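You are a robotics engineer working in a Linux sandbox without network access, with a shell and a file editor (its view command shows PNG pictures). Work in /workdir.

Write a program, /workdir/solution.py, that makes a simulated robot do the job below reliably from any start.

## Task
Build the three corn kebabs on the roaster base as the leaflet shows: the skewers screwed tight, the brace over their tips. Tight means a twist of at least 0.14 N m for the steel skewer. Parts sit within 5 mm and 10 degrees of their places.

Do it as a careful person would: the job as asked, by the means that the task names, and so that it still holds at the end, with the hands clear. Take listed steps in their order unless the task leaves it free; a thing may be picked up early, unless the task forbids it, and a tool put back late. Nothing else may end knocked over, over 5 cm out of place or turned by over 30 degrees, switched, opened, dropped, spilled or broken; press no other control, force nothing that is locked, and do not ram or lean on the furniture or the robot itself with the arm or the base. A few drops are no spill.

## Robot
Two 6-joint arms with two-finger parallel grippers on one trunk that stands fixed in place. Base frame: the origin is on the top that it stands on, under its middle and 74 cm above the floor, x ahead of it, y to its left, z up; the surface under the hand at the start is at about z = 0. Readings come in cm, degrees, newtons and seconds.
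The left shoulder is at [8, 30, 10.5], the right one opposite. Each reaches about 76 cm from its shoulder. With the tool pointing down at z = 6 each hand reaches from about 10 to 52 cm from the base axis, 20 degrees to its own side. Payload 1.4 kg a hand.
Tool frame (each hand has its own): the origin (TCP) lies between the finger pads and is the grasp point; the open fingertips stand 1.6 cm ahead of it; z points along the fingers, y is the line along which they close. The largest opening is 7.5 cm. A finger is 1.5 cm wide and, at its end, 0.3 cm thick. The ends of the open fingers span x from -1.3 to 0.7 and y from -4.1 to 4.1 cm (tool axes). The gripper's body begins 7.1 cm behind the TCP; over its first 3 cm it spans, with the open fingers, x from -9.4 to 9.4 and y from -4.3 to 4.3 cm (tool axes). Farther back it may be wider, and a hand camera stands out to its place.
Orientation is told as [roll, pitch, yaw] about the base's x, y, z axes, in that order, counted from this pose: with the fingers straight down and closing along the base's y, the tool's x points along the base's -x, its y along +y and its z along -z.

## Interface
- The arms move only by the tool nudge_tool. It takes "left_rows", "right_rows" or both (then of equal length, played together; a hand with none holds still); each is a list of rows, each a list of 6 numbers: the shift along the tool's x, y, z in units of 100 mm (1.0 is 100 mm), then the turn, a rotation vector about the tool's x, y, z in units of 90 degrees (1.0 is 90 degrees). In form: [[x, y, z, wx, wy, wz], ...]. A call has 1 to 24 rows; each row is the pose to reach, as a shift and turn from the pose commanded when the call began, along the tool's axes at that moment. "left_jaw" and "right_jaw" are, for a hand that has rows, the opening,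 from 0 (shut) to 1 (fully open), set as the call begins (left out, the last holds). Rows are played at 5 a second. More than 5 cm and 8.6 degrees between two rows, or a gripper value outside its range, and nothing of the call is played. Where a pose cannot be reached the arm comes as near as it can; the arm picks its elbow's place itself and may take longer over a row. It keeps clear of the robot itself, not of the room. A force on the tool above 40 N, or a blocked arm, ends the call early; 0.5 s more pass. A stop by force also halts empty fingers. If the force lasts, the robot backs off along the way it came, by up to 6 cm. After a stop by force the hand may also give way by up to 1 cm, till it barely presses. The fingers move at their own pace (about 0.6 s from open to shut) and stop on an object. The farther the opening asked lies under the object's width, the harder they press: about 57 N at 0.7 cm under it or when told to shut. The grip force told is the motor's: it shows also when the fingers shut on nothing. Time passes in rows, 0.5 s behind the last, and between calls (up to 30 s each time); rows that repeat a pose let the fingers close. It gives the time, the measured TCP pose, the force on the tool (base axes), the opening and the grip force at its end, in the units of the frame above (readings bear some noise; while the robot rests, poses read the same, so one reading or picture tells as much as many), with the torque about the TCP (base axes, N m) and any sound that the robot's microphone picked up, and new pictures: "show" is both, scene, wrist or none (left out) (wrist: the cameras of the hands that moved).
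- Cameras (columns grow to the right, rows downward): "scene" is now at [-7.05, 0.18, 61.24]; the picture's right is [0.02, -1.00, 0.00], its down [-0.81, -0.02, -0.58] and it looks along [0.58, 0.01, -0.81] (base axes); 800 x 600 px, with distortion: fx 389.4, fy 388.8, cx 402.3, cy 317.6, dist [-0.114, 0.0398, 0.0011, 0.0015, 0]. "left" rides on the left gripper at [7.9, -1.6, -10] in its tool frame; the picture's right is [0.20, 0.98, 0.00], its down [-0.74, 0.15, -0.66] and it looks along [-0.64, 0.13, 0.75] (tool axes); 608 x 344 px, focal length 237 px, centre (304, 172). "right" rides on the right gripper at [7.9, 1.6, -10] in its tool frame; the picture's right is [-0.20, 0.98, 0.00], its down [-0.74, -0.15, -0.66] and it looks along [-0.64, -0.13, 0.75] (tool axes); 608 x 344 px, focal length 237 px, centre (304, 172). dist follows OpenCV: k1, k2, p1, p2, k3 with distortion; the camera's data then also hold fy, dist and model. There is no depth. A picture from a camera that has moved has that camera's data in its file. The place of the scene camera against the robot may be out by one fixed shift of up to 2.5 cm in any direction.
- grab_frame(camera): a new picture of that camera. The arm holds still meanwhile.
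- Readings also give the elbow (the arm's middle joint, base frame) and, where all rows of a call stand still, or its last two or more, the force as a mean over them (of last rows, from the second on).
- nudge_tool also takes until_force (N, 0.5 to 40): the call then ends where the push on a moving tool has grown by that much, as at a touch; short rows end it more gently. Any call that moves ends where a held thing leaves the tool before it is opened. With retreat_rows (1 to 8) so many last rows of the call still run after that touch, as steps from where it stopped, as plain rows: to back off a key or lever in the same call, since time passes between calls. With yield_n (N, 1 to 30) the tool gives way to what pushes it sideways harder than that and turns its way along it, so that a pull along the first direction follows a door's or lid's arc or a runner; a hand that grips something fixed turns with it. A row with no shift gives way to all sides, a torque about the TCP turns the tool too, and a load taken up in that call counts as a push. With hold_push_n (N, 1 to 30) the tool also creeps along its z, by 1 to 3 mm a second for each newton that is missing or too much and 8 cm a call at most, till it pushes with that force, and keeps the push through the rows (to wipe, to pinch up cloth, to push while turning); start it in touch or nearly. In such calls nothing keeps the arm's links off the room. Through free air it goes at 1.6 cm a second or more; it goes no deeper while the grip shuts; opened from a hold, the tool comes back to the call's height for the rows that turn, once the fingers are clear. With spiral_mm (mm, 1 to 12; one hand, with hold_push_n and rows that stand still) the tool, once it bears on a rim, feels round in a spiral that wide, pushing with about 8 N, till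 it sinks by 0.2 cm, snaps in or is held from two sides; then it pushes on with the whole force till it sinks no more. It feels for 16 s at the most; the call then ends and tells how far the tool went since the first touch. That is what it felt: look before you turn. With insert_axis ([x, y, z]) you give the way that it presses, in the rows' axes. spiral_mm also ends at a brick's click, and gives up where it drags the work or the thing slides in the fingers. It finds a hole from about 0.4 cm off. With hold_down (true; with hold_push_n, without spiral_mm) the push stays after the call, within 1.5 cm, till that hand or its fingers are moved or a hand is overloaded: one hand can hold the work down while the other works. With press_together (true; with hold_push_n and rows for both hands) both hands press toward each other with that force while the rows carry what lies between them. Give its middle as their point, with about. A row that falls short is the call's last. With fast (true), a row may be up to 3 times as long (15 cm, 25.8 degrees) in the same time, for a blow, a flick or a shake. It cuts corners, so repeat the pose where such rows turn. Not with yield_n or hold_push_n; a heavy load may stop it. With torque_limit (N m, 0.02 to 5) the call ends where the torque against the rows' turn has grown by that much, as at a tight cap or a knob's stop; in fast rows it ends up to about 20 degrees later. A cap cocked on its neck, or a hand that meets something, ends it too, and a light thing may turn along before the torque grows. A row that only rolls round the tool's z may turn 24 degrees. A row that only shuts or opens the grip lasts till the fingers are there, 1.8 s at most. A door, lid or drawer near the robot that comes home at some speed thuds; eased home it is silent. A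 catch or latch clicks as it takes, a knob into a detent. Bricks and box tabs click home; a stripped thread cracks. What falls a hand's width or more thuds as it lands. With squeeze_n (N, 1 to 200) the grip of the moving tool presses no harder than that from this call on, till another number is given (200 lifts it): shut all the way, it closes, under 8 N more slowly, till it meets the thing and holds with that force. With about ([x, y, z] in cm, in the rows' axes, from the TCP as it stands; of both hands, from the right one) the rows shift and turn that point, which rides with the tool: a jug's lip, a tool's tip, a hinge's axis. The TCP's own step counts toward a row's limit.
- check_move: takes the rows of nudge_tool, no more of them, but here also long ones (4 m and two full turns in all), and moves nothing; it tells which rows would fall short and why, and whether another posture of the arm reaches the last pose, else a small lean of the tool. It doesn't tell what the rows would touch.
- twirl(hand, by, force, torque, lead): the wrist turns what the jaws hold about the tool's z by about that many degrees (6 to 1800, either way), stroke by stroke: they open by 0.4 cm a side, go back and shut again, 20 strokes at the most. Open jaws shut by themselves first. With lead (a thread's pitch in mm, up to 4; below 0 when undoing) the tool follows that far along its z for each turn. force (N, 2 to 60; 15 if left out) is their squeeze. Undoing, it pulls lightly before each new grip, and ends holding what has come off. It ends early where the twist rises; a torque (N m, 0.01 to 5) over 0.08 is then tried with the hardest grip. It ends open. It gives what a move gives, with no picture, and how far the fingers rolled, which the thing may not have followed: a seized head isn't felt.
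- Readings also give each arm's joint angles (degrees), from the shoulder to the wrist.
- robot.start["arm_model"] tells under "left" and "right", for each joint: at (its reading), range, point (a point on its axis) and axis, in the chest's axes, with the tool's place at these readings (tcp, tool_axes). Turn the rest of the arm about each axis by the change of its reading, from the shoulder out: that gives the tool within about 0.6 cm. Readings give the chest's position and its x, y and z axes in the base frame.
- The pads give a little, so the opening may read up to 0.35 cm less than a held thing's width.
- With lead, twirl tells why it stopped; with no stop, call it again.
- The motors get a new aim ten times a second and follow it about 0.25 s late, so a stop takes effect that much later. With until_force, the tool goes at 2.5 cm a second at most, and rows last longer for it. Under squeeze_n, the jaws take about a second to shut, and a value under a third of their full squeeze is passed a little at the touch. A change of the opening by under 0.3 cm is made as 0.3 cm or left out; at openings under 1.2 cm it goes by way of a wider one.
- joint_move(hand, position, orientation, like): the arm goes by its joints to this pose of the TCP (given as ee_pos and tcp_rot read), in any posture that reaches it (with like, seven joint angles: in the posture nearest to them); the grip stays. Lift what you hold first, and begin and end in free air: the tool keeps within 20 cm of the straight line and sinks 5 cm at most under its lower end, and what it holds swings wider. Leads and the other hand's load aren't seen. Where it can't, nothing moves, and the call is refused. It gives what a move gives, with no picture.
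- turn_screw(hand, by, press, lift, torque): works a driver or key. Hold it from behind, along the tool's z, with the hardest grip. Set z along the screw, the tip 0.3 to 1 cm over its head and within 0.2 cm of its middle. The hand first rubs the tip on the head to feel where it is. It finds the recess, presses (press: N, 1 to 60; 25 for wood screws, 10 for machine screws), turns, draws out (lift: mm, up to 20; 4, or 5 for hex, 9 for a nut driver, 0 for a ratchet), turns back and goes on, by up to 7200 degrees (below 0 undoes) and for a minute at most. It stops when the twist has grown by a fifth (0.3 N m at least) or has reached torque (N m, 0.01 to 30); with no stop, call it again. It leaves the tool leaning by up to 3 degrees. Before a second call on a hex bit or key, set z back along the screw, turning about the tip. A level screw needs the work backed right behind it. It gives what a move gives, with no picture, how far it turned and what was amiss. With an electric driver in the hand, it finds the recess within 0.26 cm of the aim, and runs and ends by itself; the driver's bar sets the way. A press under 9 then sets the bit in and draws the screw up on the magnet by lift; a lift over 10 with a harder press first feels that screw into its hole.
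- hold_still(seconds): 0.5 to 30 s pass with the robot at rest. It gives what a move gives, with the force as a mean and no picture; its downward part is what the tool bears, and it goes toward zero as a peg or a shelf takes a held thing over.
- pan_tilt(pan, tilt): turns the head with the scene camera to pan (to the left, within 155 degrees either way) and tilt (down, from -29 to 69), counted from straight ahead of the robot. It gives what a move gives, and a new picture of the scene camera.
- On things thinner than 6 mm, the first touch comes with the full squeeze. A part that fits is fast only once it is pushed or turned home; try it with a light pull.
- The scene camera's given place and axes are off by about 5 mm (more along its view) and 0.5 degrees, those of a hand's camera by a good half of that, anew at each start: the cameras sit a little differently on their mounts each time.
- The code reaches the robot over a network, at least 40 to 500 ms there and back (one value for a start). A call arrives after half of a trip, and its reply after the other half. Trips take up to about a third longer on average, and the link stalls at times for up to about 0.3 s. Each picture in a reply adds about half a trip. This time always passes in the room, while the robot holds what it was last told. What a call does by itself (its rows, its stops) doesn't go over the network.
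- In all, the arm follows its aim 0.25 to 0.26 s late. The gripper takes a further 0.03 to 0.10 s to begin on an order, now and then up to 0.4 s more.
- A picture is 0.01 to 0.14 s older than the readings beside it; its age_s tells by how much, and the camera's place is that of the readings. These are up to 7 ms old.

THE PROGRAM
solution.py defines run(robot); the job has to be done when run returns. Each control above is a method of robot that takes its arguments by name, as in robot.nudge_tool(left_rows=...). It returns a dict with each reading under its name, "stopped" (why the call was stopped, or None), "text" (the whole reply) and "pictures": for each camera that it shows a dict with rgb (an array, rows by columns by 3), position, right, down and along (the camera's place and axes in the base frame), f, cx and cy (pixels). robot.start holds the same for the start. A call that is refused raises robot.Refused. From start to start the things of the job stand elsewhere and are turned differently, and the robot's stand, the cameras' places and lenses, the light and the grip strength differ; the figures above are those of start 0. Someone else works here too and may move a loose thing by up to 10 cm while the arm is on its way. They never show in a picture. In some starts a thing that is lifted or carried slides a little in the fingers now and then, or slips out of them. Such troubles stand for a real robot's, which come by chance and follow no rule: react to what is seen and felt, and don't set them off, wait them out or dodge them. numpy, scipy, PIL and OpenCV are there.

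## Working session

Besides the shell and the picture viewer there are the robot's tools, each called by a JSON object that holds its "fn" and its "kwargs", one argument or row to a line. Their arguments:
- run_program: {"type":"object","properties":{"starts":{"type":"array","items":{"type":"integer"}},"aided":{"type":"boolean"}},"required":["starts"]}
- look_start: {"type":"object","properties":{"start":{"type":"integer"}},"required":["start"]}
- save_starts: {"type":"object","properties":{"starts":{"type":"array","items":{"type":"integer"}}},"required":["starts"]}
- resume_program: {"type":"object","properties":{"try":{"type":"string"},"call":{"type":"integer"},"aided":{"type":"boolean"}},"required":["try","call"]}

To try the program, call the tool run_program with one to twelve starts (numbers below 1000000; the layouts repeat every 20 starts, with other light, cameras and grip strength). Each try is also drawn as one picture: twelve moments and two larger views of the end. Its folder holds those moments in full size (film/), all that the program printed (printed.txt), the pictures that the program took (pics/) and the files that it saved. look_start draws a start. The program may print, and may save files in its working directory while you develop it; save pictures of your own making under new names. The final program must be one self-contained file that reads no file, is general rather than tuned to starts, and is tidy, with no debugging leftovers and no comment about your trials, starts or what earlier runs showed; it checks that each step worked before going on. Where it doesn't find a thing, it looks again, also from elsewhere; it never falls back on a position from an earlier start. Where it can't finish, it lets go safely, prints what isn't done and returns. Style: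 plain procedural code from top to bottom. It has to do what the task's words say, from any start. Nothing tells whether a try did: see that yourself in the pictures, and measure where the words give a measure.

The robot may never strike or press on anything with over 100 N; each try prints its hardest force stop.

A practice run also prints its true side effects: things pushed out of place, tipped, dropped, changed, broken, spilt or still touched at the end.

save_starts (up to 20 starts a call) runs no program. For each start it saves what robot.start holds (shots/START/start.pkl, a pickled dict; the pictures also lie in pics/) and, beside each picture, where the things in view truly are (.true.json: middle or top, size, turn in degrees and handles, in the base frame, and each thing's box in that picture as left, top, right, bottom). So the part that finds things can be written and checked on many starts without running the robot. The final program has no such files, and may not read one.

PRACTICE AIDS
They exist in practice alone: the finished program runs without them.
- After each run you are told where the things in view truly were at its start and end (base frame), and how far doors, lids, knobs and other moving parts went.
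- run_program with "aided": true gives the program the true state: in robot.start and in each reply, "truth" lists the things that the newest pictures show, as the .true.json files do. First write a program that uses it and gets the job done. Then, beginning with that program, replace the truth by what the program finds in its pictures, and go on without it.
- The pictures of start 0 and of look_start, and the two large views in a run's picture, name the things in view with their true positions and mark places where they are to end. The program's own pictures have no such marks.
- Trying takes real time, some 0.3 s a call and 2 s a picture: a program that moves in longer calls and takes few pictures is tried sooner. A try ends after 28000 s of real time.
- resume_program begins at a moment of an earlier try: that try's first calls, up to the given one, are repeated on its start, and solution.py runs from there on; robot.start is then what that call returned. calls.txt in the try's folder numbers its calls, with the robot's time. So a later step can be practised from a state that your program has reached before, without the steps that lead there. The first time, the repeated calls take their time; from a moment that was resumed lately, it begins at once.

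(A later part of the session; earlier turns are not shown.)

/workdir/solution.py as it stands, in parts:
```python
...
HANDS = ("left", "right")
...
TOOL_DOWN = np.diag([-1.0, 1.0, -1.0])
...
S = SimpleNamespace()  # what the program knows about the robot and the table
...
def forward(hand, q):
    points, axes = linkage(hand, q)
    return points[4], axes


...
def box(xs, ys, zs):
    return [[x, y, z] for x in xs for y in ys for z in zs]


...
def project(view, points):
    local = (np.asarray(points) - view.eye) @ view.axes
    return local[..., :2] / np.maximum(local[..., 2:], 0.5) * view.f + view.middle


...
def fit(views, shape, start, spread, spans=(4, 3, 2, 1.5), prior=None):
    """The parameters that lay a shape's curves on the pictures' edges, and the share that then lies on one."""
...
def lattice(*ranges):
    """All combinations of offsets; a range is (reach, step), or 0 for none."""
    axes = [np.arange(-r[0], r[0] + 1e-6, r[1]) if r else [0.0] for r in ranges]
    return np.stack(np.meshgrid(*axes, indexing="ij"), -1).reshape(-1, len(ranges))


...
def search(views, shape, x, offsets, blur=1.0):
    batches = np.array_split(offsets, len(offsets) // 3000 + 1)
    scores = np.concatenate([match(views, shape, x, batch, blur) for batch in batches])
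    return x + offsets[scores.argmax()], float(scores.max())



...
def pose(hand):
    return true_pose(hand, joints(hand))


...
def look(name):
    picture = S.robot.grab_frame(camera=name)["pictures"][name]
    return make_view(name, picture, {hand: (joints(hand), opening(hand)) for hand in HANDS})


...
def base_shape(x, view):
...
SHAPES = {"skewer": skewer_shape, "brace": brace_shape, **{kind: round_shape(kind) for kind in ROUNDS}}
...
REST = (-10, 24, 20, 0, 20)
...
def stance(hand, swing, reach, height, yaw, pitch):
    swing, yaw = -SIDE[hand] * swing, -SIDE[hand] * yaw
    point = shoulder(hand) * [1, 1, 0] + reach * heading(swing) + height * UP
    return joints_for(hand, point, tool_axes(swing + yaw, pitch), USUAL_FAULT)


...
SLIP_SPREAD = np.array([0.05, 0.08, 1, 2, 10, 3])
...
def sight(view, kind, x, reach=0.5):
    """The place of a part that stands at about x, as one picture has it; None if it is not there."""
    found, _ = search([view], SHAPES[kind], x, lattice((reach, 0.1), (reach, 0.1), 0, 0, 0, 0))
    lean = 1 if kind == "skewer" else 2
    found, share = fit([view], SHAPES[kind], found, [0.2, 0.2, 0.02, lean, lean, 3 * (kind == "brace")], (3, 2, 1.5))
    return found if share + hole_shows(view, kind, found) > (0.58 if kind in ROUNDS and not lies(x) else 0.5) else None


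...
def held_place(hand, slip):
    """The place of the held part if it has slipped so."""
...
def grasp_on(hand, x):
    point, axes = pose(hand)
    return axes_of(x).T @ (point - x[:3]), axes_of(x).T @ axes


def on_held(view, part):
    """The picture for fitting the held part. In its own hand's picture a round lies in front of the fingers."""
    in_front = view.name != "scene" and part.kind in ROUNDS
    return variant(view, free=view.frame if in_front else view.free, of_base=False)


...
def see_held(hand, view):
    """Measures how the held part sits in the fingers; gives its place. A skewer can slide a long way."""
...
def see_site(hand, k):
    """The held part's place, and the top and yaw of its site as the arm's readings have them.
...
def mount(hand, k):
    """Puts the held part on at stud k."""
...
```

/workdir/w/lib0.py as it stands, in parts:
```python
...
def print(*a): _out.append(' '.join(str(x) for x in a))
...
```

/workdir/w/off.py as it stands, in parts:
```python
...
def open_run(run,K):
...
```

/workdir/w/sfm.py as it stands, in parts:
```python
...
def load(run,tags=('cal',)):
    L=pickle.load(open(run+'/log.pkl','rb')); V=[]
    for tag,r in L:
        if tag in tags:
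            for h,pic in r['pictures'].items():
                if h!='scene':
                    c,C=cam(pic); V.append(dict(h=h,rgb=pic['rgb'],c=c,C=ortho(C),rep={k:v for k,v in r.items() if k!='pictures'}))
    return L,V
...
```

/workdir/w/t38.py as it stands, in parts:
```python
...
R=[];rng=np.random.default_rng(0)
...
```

View /workdir/w/m0.png

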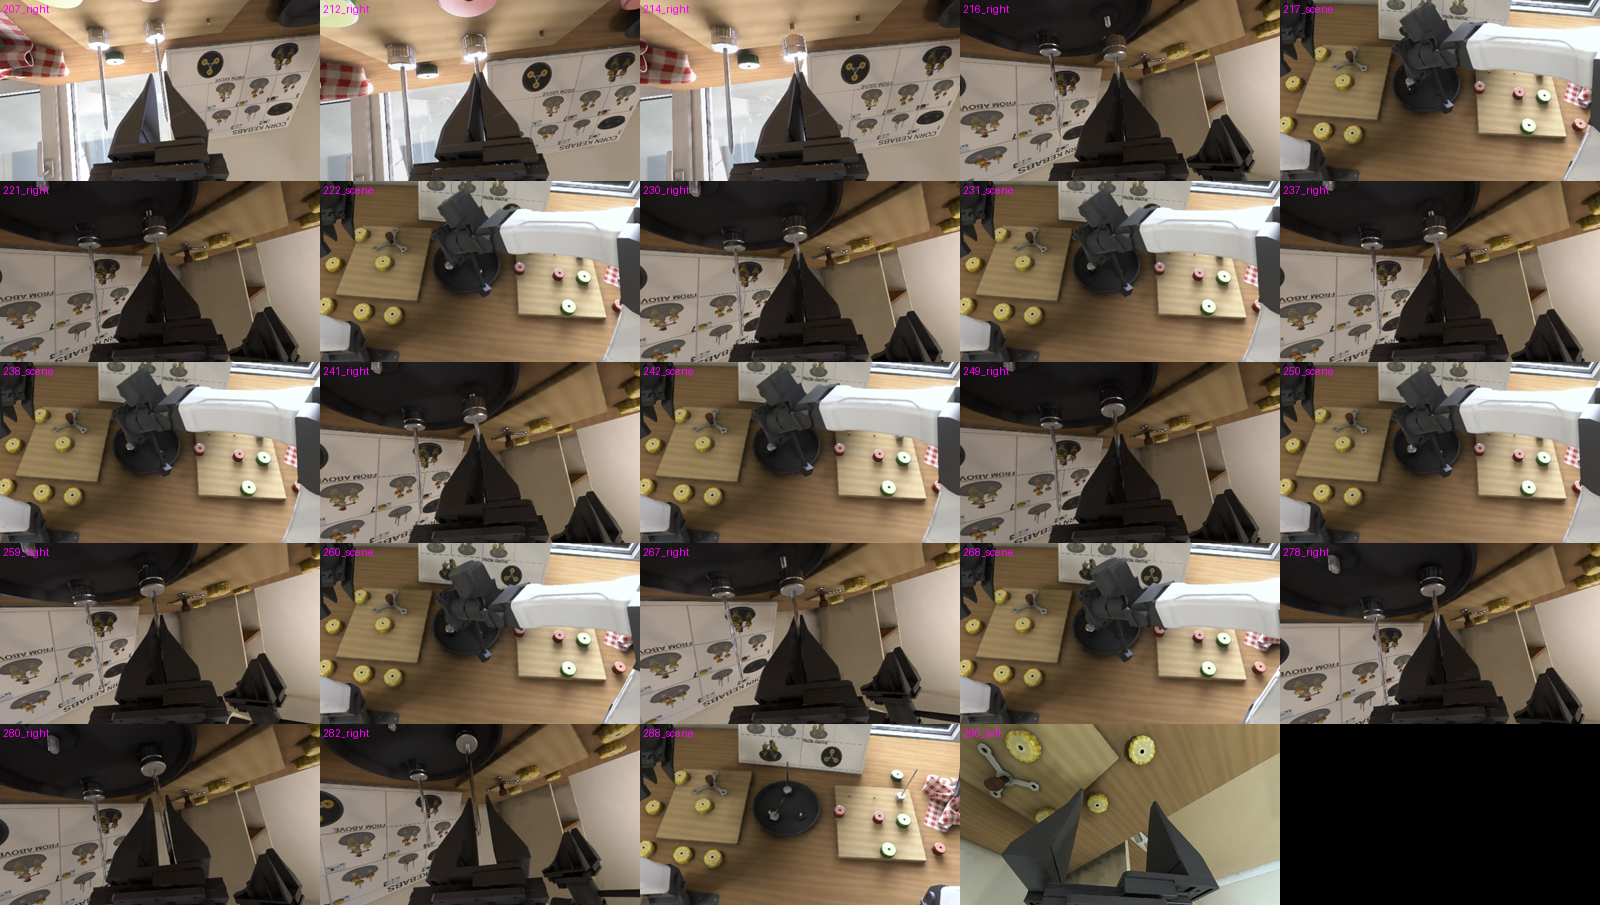

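View /workdir/w/m1.png

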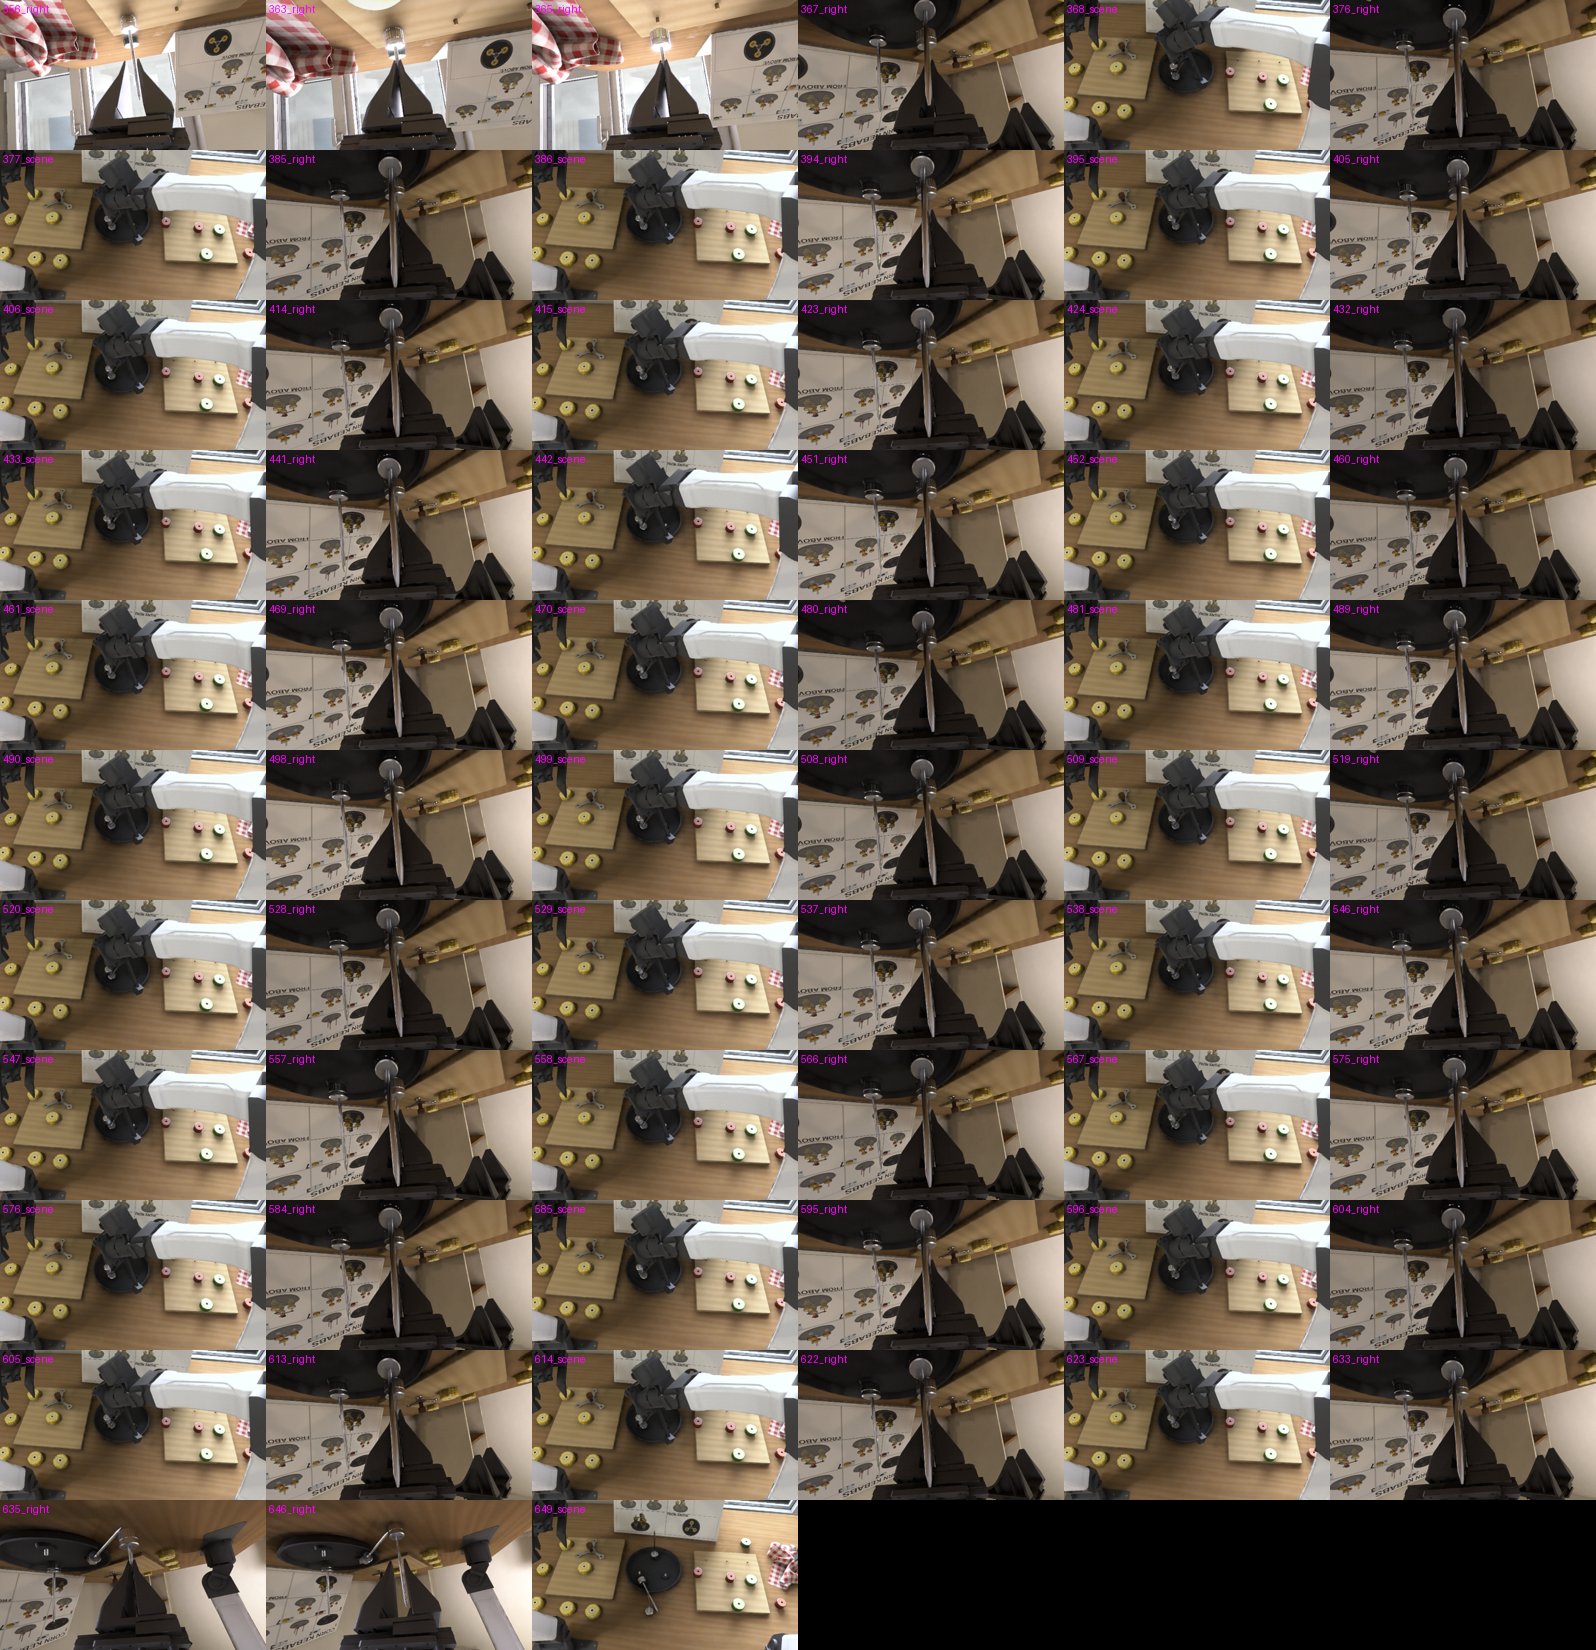

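```bash
cd /workdir && python3 - <<'E'
from PIL import Image,ImageDraw
import numpy as np,cv2
ims=[]
for n in (216,221,230,237,241,249,259,267,278,280,282):
    a=np.array(Image.open(f'runs/027_start69/pics/{n}_right.png').convert('RGB'))[0:150,200:400].astype(float)
    a=cv2.resize((255*(a/255)**.6).astype(np.uint8),(400,300),interpolation=cv2.INTER_CUBIC); cv2.putText(a,str(n),(3,15),0,.5,(255,0,255),1); ims.append(a)
a=np.array(Image.open('runs/027_start69/pics/288_scene.png').convert('RGB'))[205:340,330:510].astype(float); ims.append(cv2.resize((255*(a/255)**.6).astype(np.uint8),(400,300),interpolation=cv2.INTER_CUBIC))
Image.fromarray(np.vstack([np.hstack(ims[i:i+4]) for i in range(0,12,4)])).save('w/o.png')
E
sed -n '/^def holds/,/^def take(/p' solution.py; sed -n '/^def line_up/,/^def feel_in/p' solution.py; grep -n "^AIMS\|^LOW_HOVER\|^PRESS\|^SQUEEZE" solution.py
```

```text
def holds(hand):
    return S.held[hand] is not None and opening(hand) > max(S.held[hand].girth - 1.2, 0.2)


def held_place(hand, slip):
    """The place of the held part if it has slipped so."""
    (point, axes), (offset, tool) = pose(hand), S.held[hand].gripped
    own, pad = axes @ tool.T, point + axes @ PAD
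    frame = np.transpose([np.cross(axes[:, 1], own[:, 2]), axes[:, 1], own[:, 2]])
    swing = turn(frame @ slip[3:6])
    return place_of(pad + swing @ (point - own @ offset - pad + frame @ slip[:3]), swing @ own)


def grasp_on(hand, x):
    point, axes = pose(hand)
    return axes_of(x).T @ (point - x[:3]), axes_of(x).T @ axes


def on_held(view, part):
    """The picture for fitting the held part. In its own hand's picture a round lies in front of the fingers."""
    in_front = view.name != "scene" and part.kind in ROUNDS
    return variant(view, free=view.frame if in_front else view.free, of_base=False)


def round_held(view, part, x):
    """The picture without the held part."""
    view, spheres = variant(view, of_base=True), balls_of(SimpleNamespace(kind=part.kind, x=x))
    for centre, radius in zip(spheres[:, :3], spheres[:, 3]):
        hide(view, rim(centre, view.axes[:, 2], radius + 0.25, view.eye + UP))
    return view


def fit_slip(hand, view, slides):
    """The slip that best fits a picture if the part has slid by about one of these lengths, and the share that fits."""
    part = S.held[hand]

    def shape(slip, view):
        return SHAPES[part.kind](held_place(hand, slip), view)

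    offsets = lattice(0, 0, (0.3, 0.06), 0, (3, 0.75), 0)
    tries = [search([view], shape, np.r_[part.slip[:2], slide, 0, angle, 0], offsets, 1.5)
             for slide in slides for angle in range(-24, 25, 6)]
    guesses = [part.slip, np.zeros(6)] + [guess for guess, _ in sorted(tries, key=lambda found: -found[1])[:3]]
    fits = [fit([view], shape, guess, SLIP_SPREAD, prior=np.zeros(6)) for guess in guesses]
    scores = [share + hole_shows(view, part.kind, held_place(hand, slip)) - 0.1 * min(abs(slip[2] - part.slip[2]), 0.6)
              for slip, share in fits]
    return fits[np.argmax(scores)]


def see_held(hand, view):
    """Measures how the held part sits in the fingers; gives its place. A skewer can slide a long way."""
    part = S.held[hand]
    if not holds(hand):
        raise Trouble(f"the {part.kind} has slipped out of the fingers")
    view = on_held(view, part)
    fits = [fit_slip(hand, view, np.arange(-2.4, 1, 0.6) + part.slip[2] / 2)]
    if part.kind == "skewer" and fits[0][1] < 0.5:
        fits.append(fit_slip(hand, view, np.arange(-9, -2, 0.6)))
    part.slip = max(fits, key=lambda found: found[1])[0]
    x = held_place(hand, part.slip)
    part.grasp = grasp_on(hand, x)
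    return x


def follow_base(views, guess):
    """Takes a new place of the base if the pictures clearly have it there rather than at the old one."""
    _, before = fit(views, base_shape, S.base, [0.05, 0.05, 0, 0, 0, 0.4], (1.5, 1.5))
    base, share = fit(views, base_shape, np.r_[guess[:2], S.base[2:5], guess[5]], [0.3, 0.3, 0, 0, 0, 3])
    if share > max(before + 0.17, 0.35) and norm(studs(base) - studs(S.base)) > 0.55:
        S.base = base
    elif max(before, share - 0.1) < 0.2:
        raise Trouble("the base is not where it was")


def see_site(hand, k):
    """The held part's place, and the top and yaw of its site as the arm's readings have them.
    The pictures of hand and head are fitted together; if the base has shifted, that is noted."""
    part, wrist, scene = S.held[hand], look(hand), look("scene")
    x = see_held(hand, wrist)
    views = [on_held(wrist, part), on_held(scene, part), round_held(wrist, part, x), round_held(scene, part, x)]
    base, _ = search(views[2:], base_shape, S.base, lattice((1.2, 0.2), (1.2, 0.2), 0, 0, 0, (8, 2)), 1.5)
    follow_base(views[2:], base)

    def shape(p, view):
        stray, shift = np.r_[p[6:9], 0, 0, 0], np.r_[p[9:11], 0, 0, 0, p[11]]
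        if view.of_base:
            return base_shape(S.base + shift - stray * (view.name == hand), view)
        return SHAPES[part.kind](held_place(hand, p) + stray * (view.name != hand), view)

    p, _ = fit(views, shape, np.r_[part.slip, np.zeros(6)], np.r_[SLIP_SPREAD, [0.1] * 5, 0.7], prior=np.zeros(12))
    x = held_place(hand, p)
    part.slip, part.grasp = p[:6], grasp_on(hand, x)
    top = S.base[:3] + np.r_[p[9:11], 0] - p[6:9] + about(2, p[11]) @ (site_for(part.kind, k).top - S.base[:3])
    return x, top, S.base[5] + p[11]


# ---------------------------------------------------------------- taking parts and putting them on

SQUEEZE = {"skewer": 200, "brace": 40, **{kind: 6 for kind in ROUNDS}}
LOW_HOVER = 0.45
AIMS = [(0, 0), (-0.2, 0.22), (-0.2, -0.22), (-0.3, 0), (0.15, 0.25), (0.15, -0.25), (0.3, 0)]  # outward and sideways
PRESS = 1.0  # how far below a site's top a part is sent; the soft arm turns that into a light push


def bring(hand, point, axes, **options):
    """Takes the held part along a straight line to a pose."""
    offset, tool = S.held[hand].grasp
    return move(hand, point + axes @ offset, axes @ tool, **options)


def take(pick):
def line_up(hand, k, aim):
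    """Brings the held part to just over its site, off by the aim; gives the site's top.
    A nut that touches its stud slides outward as the wrist gives way, so it starts a little inward."""
    inward = 0.2 * (S.held[hand].kind == "skewer")
    hover = about(2, bearing(pose(hand)[1][:, 2])) @ [aim[0] - inward, aim[1], LOW_HOVER]
    for count in range(4):
        x, top, yaw = see_site(hand, k)
        axes = about(2, x[5] + (wrap(yaw - x[5], 120) if S.held[hand].kind == "brace" else 0))
        miss = x[:3] - top - hover
        if count and norm(miss * [1, 1, 0.4]) < 0.15 and norm(turn_of(axes.T @ axes_of(x))) < 1.5:
            break
        if miss[2] < -0.2 or miss[2] < 0.6 and norm(miss[:2]) > 0.6:
            move(hand, goal(hand)[0] + (HOVER - LOW_HOVER - miss[2]) * UP, step=1)
        bring(hand, top + hover, axes, step=0.8)
        offset, tool = S.held[hand].grasp
        settle(hand, 0.1, -tool.T @ offset)
    return top


def depth(hand, top):
    return top[2] - held_place(hand, S.held[hand].slip)[2]


def has_sunk(hand, top):
    """Whether the held part has gone onto its site, by the readings and by a picture."""
    if depth(hand, top) < 0.55:
        return False
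    miss = see_held(hand, look(hand))[:3] - top
    return miss[2] < -0.5 and norm(miss[:2]) < 0.7


def feel_in(hand, top):
1717:SQUEEZE = {"skewer": 200, "brace": 40, **{kind: 6 for kind in ROUNDS}}
1718:LOW_HOVER = 0.45
1719:AIMS = [(0, 0), (-0.2, 0.22), (-0.2, -0.22), (-0.3, 0), (0.15, 0.25), (0.15, -0.25), (0.3, 0)]  # outward and sideways
1720:PRESS = 1.0  # how far below a site's top a part is sent; the soft arm turns that into a light push
```

View /workdir/w/o.png

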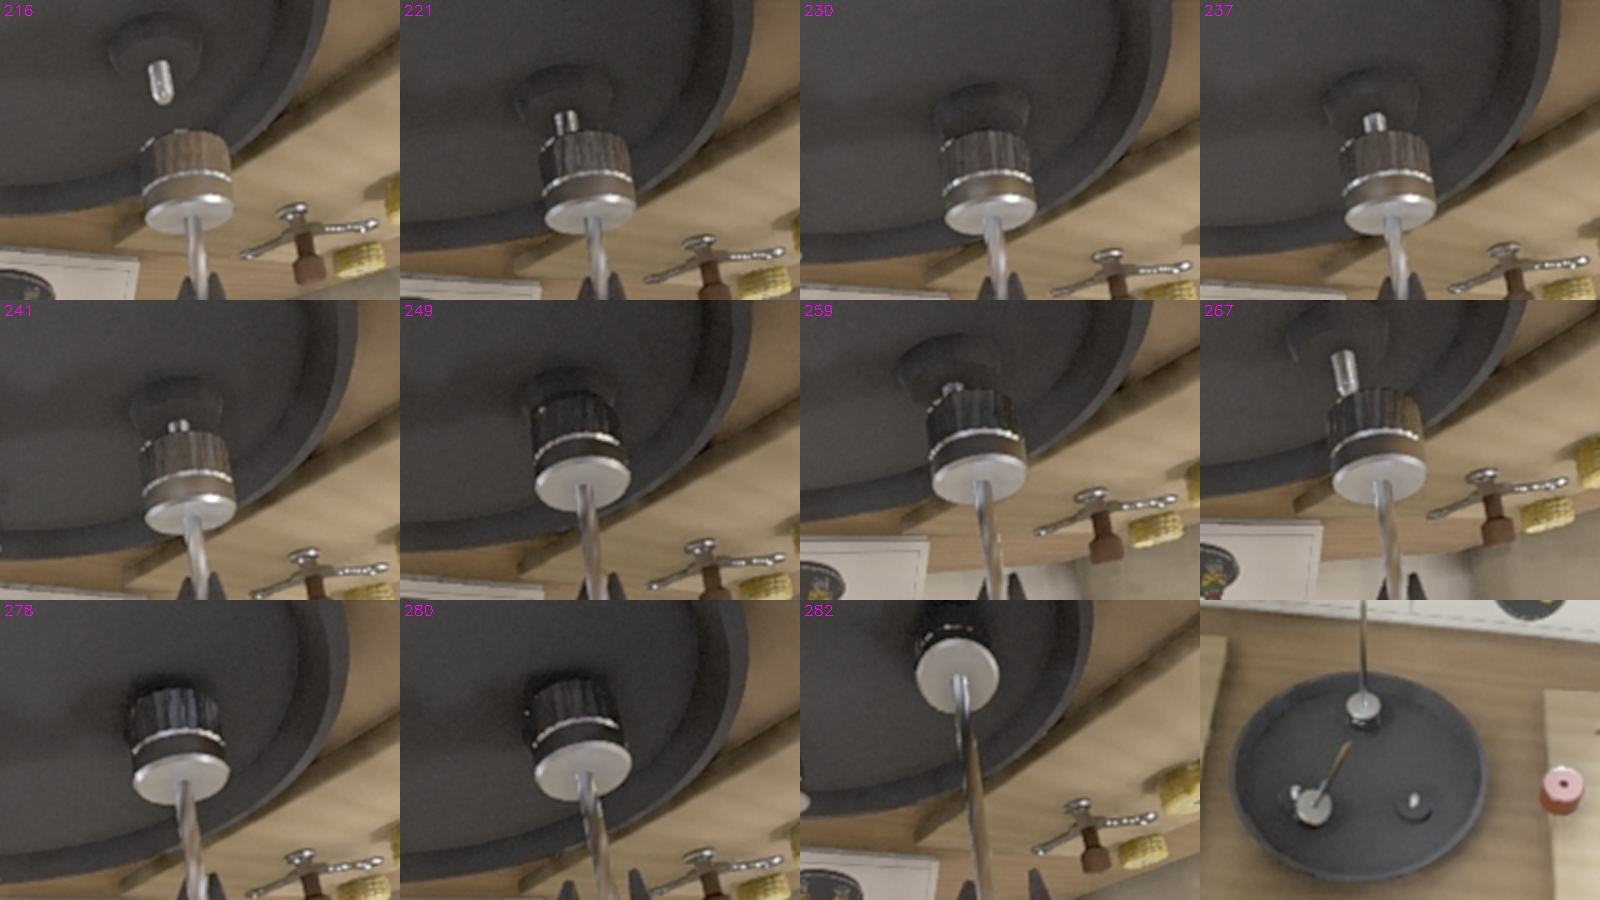

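```bash
cd /workdir && cat >> w/off.py <<'E'
def goto(n,hand,width):
    """Makes the readings those of wrist picture n, and look() give the pictures from there on."""
    f=next(f for m,_,f in S.files if m==n); p=json.load(open(f[:-4]+'.json'))
    c=np.array([p['right'],p['down'],p['along']]).T; u,_,v=np.linalg.svd(c@S.mount[hand][1].T); a=u@v
    other=HANDS[1-HANDS.index(hand)]; t,b=forward(other,stance(other,*REST))
    S.reply={**S.reply,hand+'_ee_pos':np.array(p['position'])-a@S.mount[hand][0],hand+'_tcp_rot':Rotation.from_matrix(a@TOOL_DOWN.T).as_euler('xyz',degrees=True),hand+'_width':width,
      other+'_ee_pos':t,other+'_tcp_rot':Rotation.from_matrix(b@TOOL_DOWN.T).as_euler('xyz',degrees=True),other+'_width':7.5}
    def grab_frame(camera):
        f=next(f for m,name,f in S.files if m>=n and name==camera); p=json.load(open(f[:-4]+'.json')); p['rgb']=np.array(Image.open(f).convert('RGB'))
        return {'pictures':{camera:p}}
    S.robot=SimpleNamespace(grab_frame=grab_frame)
def draw(v,curves,box,scale,text='',gamma=.6):
    a=v.image[box[1]:box[3],box[0]:box[2]].astype(float); a=cv2.resize((255*(a/255)**gamma).astype(np.uint8),None,fx=scale,fy=scale,interpolation=cv2.INTER_CUBIC)
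    for cs,col in curves:
        for p in project(v,np.vstack(cs)): cv2.circle(a,tuple(int(round(t)) for t in (p+.5-box[:2])*scale-.5),1,col,-1)
    cv2.putText(a,text,(3,15),0,.5,(255,0,255),1); return a
def montage(ims,cols,f='/workdir/w/o.png'):
    while len(ims)%cols: ims.append(ims[0]*0)
    Image.fromarray(np.vstack([np.hstack(ims[i:i+cols]) for i in range(0,len(ims),cols)])).save(f)
E
cat > w/t63.py <<'E'
exec(open('/workdir/w/off.py').read())
np.set_printoptions(precision=2,suppress=True,linewidth=200)
K='69'; open_run('027',K); S.fault,S.base,S.boards,S.fixed,S.loose,S.spots,S.clutter=pickle.load(open(f'/workdir/w/cal/F{K}.pkl','rb'))
S.stacks[0]=['skewer']; h='right'
part=min((p for p in S.loose if p.kind=='skewer'),key=lambda p:abs(p.x[1]+21))
goto(207,h,2.0); x=sight(look(h),'skewer',part.x); print(x)
goto(212,h,.35); part.girth=.4; S.held[h]=part; across=pose(h)[1][:,1]
part.slip,part.gripped=np.zeros(6),grasp_on(h,x+np.r_[across*(across@(pose(h)[0]-x[:3])),0,0,0])
ims=[]; fs=fit_slip; last=[]
def fit_slip(*a):
    r=fs(*a); last.append(r[1]); return r
for n in (212,214,216,221,230,237,241,249,259,267,278):
    goto(n,h,.35); last.clear()
    if any(m==n+1 and nm=='scene' for m,nm,_ in S.files): x,top,yaw=see_site(h,1); w='site'
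    else: x=see_held(h,look(h)); w='held'
    print(n,w,'slip',part.slip,'share',np.array(last),'x',x,'miss',x[:3]-top if n>214 else '',S.base)
    v=look(h); ims.append(draw(v,[(SHAPES['skewer'](x,v),(0,255,0))]+([(base_shape(S.base,v),(255,0,0))] if n>214 else []),np.array([220,0,380,180]),2.5,str(n)))
montage(ims,4)
E
python3 w/t63.py; sed -n '/^def cylinder/,/^def studs/p' solution.py; sed -n '/^def nearest_edges/,/^def fit(/p' solution.py
```

```text
[ 42.26 -20.92   1.28   0.33   0.06   0.  ]
212 held slip [-0.02  0.02  0.01 -0.32  0.04 -0.05] share [0.83] x [ 42.25 -20.99   1.29   0.31   0.38  -0.05] miss  [36.57  5.67  0.03  0.    0.    0.59]
214 held slip [ 0.01  0.03  0.07 -0.2   2.37 -0.16] share [0.78] x [ 41.65 -21.15   3.64   3.71   1.08  -0.21] miss  [36.57  5.67  0.03  0.    0.    0.59]
216 site slip [ 0.   -0.01 -0.03 -0.21 -0.55  0.06] share [0.86] x [33.21  9.88  4.72 -0.14 -1.61 40.37] miss [-0.81 -0.4   2.33] [36.57  5.67  0.03  0.    0.    0.59]
221 site slip [-0.01  0.   -0.02 -0.21 -0.48 -0.01] share [0.78] x [33.6  10.15  2.85  0.03 -0.74 40.26] miss [-0.42 -0.03  0.44] [36.57  5.67  0.03  0.    0.    0.59]
230 site slip [-0.    0.   -0.03 -0.37 -0.8  -0.02] share [0.88] x [33.59  9.63  2.47  0.5   0.48 40.43] miss [-0.32 -0.5   0.02] [36.57  5.67  0.03  0.    0.    0.59]
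237 site slip [-0.    0.01 -0.03 -0.38 -0.55 -0.04] share [0.87] x [33.65  9.86  2.83  1.    0.56 40.2 ] miss [-0.42 -0.36  0.46] [36.57  5.67  0.03  0.    0.    0.59]
241 site slip [-0.01  0.01 -0.03 -0.37 -0.77 -0.05] share [0.88] x [33.37  9.44  2.99  1.49  1.34 40.27] miss [-0.73 -0.78  0.6 ] [36.57  5.67  0.03  0.    0.    0.59]
249 site slip [ 0.   -0.02  0.17 -1.45  6.05  0.24] share [0.46 0.46] x [33.22  9.34  3.26  3.82  6.31 40.54] miss [-0.87 -0.85  0.93] [36.57  5.67  0.03  0.    0.    0.59]
259 site slip [-0.01 -0.05  0.07 -2.07 -0.07  0.2 ] share [0.41 0.41] x [34.02 10.58  3.19 -5.34 -5.88 40.64] miss [-0.    0.32  0.93] [36.57  5.67  0.03  0.    0.    0.59]
267 site slip [-0.02 -0.06 -1.2  -2.32 -1.08  0.2 ] share [0.5] x [34.04 10.57  3.22 -6.67 -7.38 40.64] miss [-0.11  0.38  0.82] [36.57  5.67  0.03  0.    0.    0.59]
278 held slip [-0.   -0.04 -1.18 -1.05  0.56  0.17] share [0.51] x [32.95  9.54  0.92  2.62 -0.66 40.55] miss [-1.19 -0.65 -1.47] [36.57  5.67  0.03  0.    0.    0.59]
def cylinder(foot, axis, radius, height, eye, bevel=0.0):
    return [rim(foot + axis * height, axis, radius - bevel, eye, "far"), rim(foot, axis, radius - bevel, eye, "near"),
            *flanks(foot, axis, radius, 0.2, height - 0.2, eye, 4)]


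def rod_shape(x, view, low=NUT_HEIGHT + 1.2):
    axis = axis_of(x)
    across, taper = unit(np.cross(axis, view.eye - x[:3])), np.linspace(0.15, 0.9, 4)[:, None]
    tip = [x[:3] + axis * (SKEWER - 0.8 + 0.8 * taper) + side * across * (ROD - 0.15 * taper) for side in (1, -1)]
    return flanks(x[:3], axis, ROD, low, SKEWER - 1, view.eye, 16) + tip


def skewer_shape(x, view):
    foot, axis = facing(x, NUT_HEIGHT, view.eye)
    edge = rim(foot + (NUT_HEIGHT - 0.09) * axis, axis, NUT_RADIUS, view.eye, "near")
    return cylinder(foot, axis, NUT_RADIUS + 0.01, NUT_HEIGHT, view.eye, 0.03) + [edge] + rod_shape(x, view)


def studs(x):
def nearest_edges(view, shape, x, span):
    """For each point of the outline, the edge of the picture across it, and that edge's weight."""
    pixels, normals, ends = outline(view, shape, x)
    steps = np.arange(-span - 1, span + 1.01, 0.5)
    places = pixels[:, None] + steps[:, None] * normals[:, None]
    profiles = sample(view.image, places)
    slopes = np.split(profiles[:, 2:] - profiles[:, :-2], ends[:-1])
    slopes = np.vstack([cv2.blur(part, (1, 3), borderType=cv2.BORDER_REPLICATE) for part in slopes])
    slopes = np.linalg.norm(slopes, axis=2)
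    crests = (slopes[:, 1:-1] >= slopes[:, 2:]) & (slopes[:, 1:-1] >= slopes[:, :-2])
    best = (crests * np.sqrt(slopes[:, 1:-1]) * np.exp(-0.5 * (steps[2:-2] / span) ** 2)).argmax(1)
    before, top, after = (slopes[np.arange(len(best)), best + k] for k in range(3))
    offsets = steps[best + 2] + 0.25 * np.clip((before - after) / (before - 2 * top + after - 1e-6), -2, 2)
    seen = sample(view.free, places).min(1) > 0.99
    return pixels + offsets[:, None] * normals, normals, seen * crests.any(1) * np.clip((top - 3) / 12, 0, 1), seen


def fit(views, shape, start, spread, spans=(4, 3, 2, 1.5), prior=None):
```

View /workdir/w/o.png

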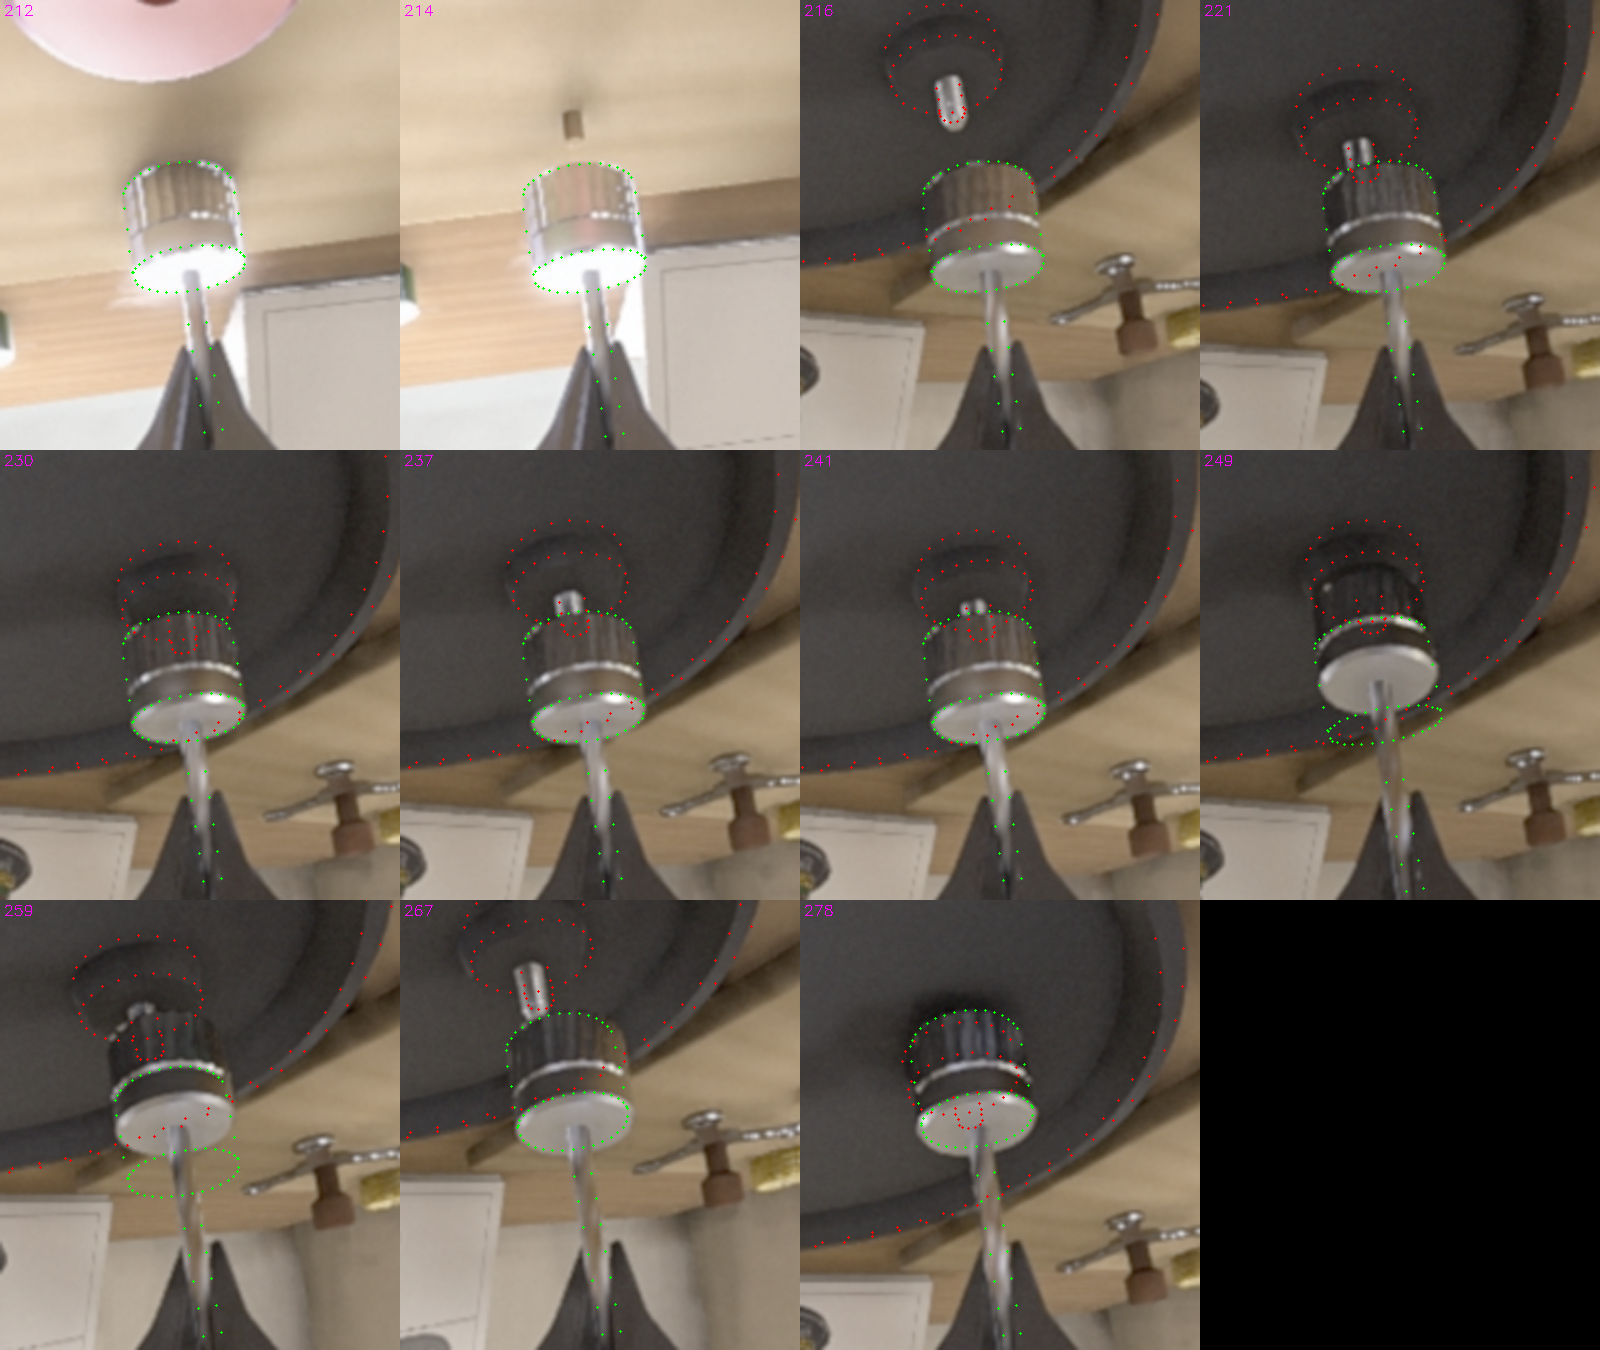

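```bash
cd /workdir && cat > w/t64.py <<'E'
exec(open('/workdir/w/off.py').read())
np.set_printoptions(precision=2,suppress=True,linewidth=200)
K='69'; open_run('027',K); S.fault,S.base,S.boards,S.fixed,S.loose,S.spots,S.clutter=pickle.load(open(f'/workdir/w/cal/F{K}.pkl','rb'))
S.stacks[0]=['skewer']; h='right'
part=min((p for p in S.loose if p.kind=='skewer'),key=lambda p:abs(p.x[1]+21))
goto(207,h,2.0); x=sight(look(h),'skewer',part.x); print(x)
goto(212,h,.35); part.girth=.4; S.held[h]=part; across=pose(h)[1][:,1]
part.slip,part.gripped=np.zeros(6),grasp_on(h,x+np.r_[across*(across@(pose(h)[0]-x[:3])),0,0,0])
ims=[]
shape=lambda slip,view:SHAPES['skewer'](held_place(h,slip),view)
for n in (241,249,259,267,278):
    goto(n,h,.35); v=on_held(look(h),part); R=[]
    for slide in np.arange(-2.4,1.3,.3):
        for ang in range(-42,43,3):
            g,sc=search([v],shape,np.r_[0,0,slide,0,ang,0],lattice(0,0,(.15,.05),0,(1.5,.75),0),1.5); R.append((sc,g))
    R.sort(key=lambda r:-r[0]); F=[(fit([v],shape,g,SLIP_SPREAD*[2,1,1,1,2,1],prior=np.zeros(6)),sc,g) for sc,g in R[:8]]
    F.sort(key=lambda f:-f[0][1])
    for (sl,sh),sc,g in F[:3]: print(n,'from',g[[2,4]],'%.2f'%sc,'->',sl,'%.2f'%sh,held_place(h,sl))
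    ims.append(draw(v,[(shape(F[0][0][0],v),(0,255,0))],np.array([220,0,380,280]),2,str(n)))
montage(ims,5)
E
python3 w/t64.py; sed -n '/^def search/,/^def find_mount/p' solution.py; sed -n '/^def match/,/^def search/p' solution.py; cat /tmp/bash_jobs.1000/7d14f7340dde/rc; ls w/cal/J*.pkl | wc -l
```

```text
[ 42.26 -20.92   1.28   0.33   0.06   0.  ]
241 from [-0.15 -6.  ] 0.20 -> [-0.01  0.   -0.03 -0.26 -0.87 -0.02] 0.89 [33.37  9.44  2.99  1.51  1.2  40.3 ]
241 from [-0.15 -4.5 ] 0.20 -> [-0.01  0.   -0.03 -0.25 -0.86 -0.02] 0.88 [33.37  9.44  2.99  1.53  1.19 40.3 ]
241 from [-0.05 -1.5 ] 0.22 -> [-0.01  0.   -0.03 -0.25 -0.87 -0.02] 0.88 [33.37  9.44  2.99  1.52  1.19 40.3 ]
249 from [-1.05 -4.5 ] 0.16 -> [-0.05 -0.01 -1.24 -1.03 -9.66 -0.12] 0.45 [34.07 10.4   1.82 -5.92 -6.02 40.13]
249 from [-1.05 -4.5 ] 0.16 -> [-0.05 -0.01 -1.24 -1.03 -9.66 -0.12] 0.45 [34.07 10.4   1.82 -5.92 -6.02 40.13]
249 from [ -1.35 -11.25] 0.16 -> [-0.04 -0.02 -1.24 -0.72 -9.42 -0.04] 0.44 [34.04 10.4   1.82 -5.52 -6.03 40.21]
259 from [-1.75 10.5 ] 0.16 -> [ 0.02 -0.06 -1.81 -0.97  6.81  0.38] 0.49 [33.63 10.27  1.29 -0.13 -1.27 41.  ]
259 from [-1.65 16.5 ] 0.16 -> [-0.   -0.03 -1.67  0.4  14.89  0.02] 0.44 [32.93  9.68  1.51  6.06  4.11 40.85]
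259 from [-1.65 16.5 ] 0.16 -> [-0.   -0.03 -1.67  0.4  14.89  0.02] 0.44 [32.93  9.68  1.51  6.06  4.11 40.85]
267 from [-1.1  1.5] 0.15 -> [-0.13 -0.06 -1.15 -1.95 -1.96  0.33] 0.51 [33.99 10.57  3.26 -6.94 -8.3  40.78]
267 from [-1.1  1.5] 0.15 -> [-0.13 -0.06 -1.15 -1.95 -1.96  0.33] 0.51 [33.99 10.57  3.26 -6.94 -8.3  40.78]
267 from [-1.05  2.25] 0.14 -> [-0.13 -0.07 -1.15 -1.93 -2.1   0.35] 0.50 [34.   10.58  3.26 -7.01 -8.42 40.8 ]
278 from [-1.1  1.5] 0.17 -> [-0.03 -0.04 -1.17 -0.84  0.15  0.26] 0.49 [32.95  9.57  0.93  2.53 -1.12 40.63]
278 from [-1.15 -0.75] 0.18 -> [-0.03 -0.04 -1.17 -0.84  0.12  0.27] 0.47 [32.95  9.57  0.93  2.51 -1.14 40.64]
278 from [-1.05  2.25] 0.17 -> [-0.03 -0.03 -1.17 -0.95  0.21  0.23] 0.47 [32.95  9.57  0.93  2.48 -1.   40.6 ]
def search(views, shape, x, offsets, blur=1.0):
    batches = np.array_split(offsets, len(offsets) // 3000 + 1)
    scores = np.concatenate([match(views, shape, x, batch, blur) for batch in batches])
    return x + offsets[scores.argmax()], float(scores.max())



# ---------------------------------------------------------------- calibration

# How large the faults may be. An arm: joint offsets, sag, place and tilt of its foot,
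# shift and turn of its camera, focal length. The head: shift and turn of its camera.
ARM_SPREAD = np.array([0.01, 0.5, 0.5, 3, 2, 3, 0.015, 0.015, 0.1, 0.12] + [2] * 6 + [0.08] * 3 + [0.2] * 3 + [0.002])
HEAD_SPREAD = np.array([1.5] * 3 + [0.7] * 3)
USUAL_FAULT = np.r_[np.zeros(6), 0.04, 0.02, 0.38, 0.75, np.zeros(13)]
JOINT_SLACK = np.array([0.13, 0.08, 0.08, 0.08, 0.08, 0.08])


def find_mount(hand, views):
def match(views, shape, x, offsets, blur=1.0):
    """How well the shape lies along edges at each of these small changes of its parameters."""
    x, used, total = np.array(x, float), np.flatnonzero(offsets.any(0)), 0
    for view in views:
        pixels, normals, _ = outline(view, shape, x)
        slope = [project(view, np.vstack(shape(x + 0.01 * np.eye(len(x))[k], view))) - pixels for k in used]
        places = pixels + np.tensordot(offsets[:, used], np.array(slope).reshape(len(used), len(pixels), 2) * 100, 1)
        total = total + along_edges(view, places, normals[:, ::-1] * [1, -1], blur).mean(1)
    return total / len(views)


def search(views, shape, x, offsets, blur=1.0):
30cat: /tmp/bash_jobs.1000/7d14f7340dde/rc: No such file or directory
```

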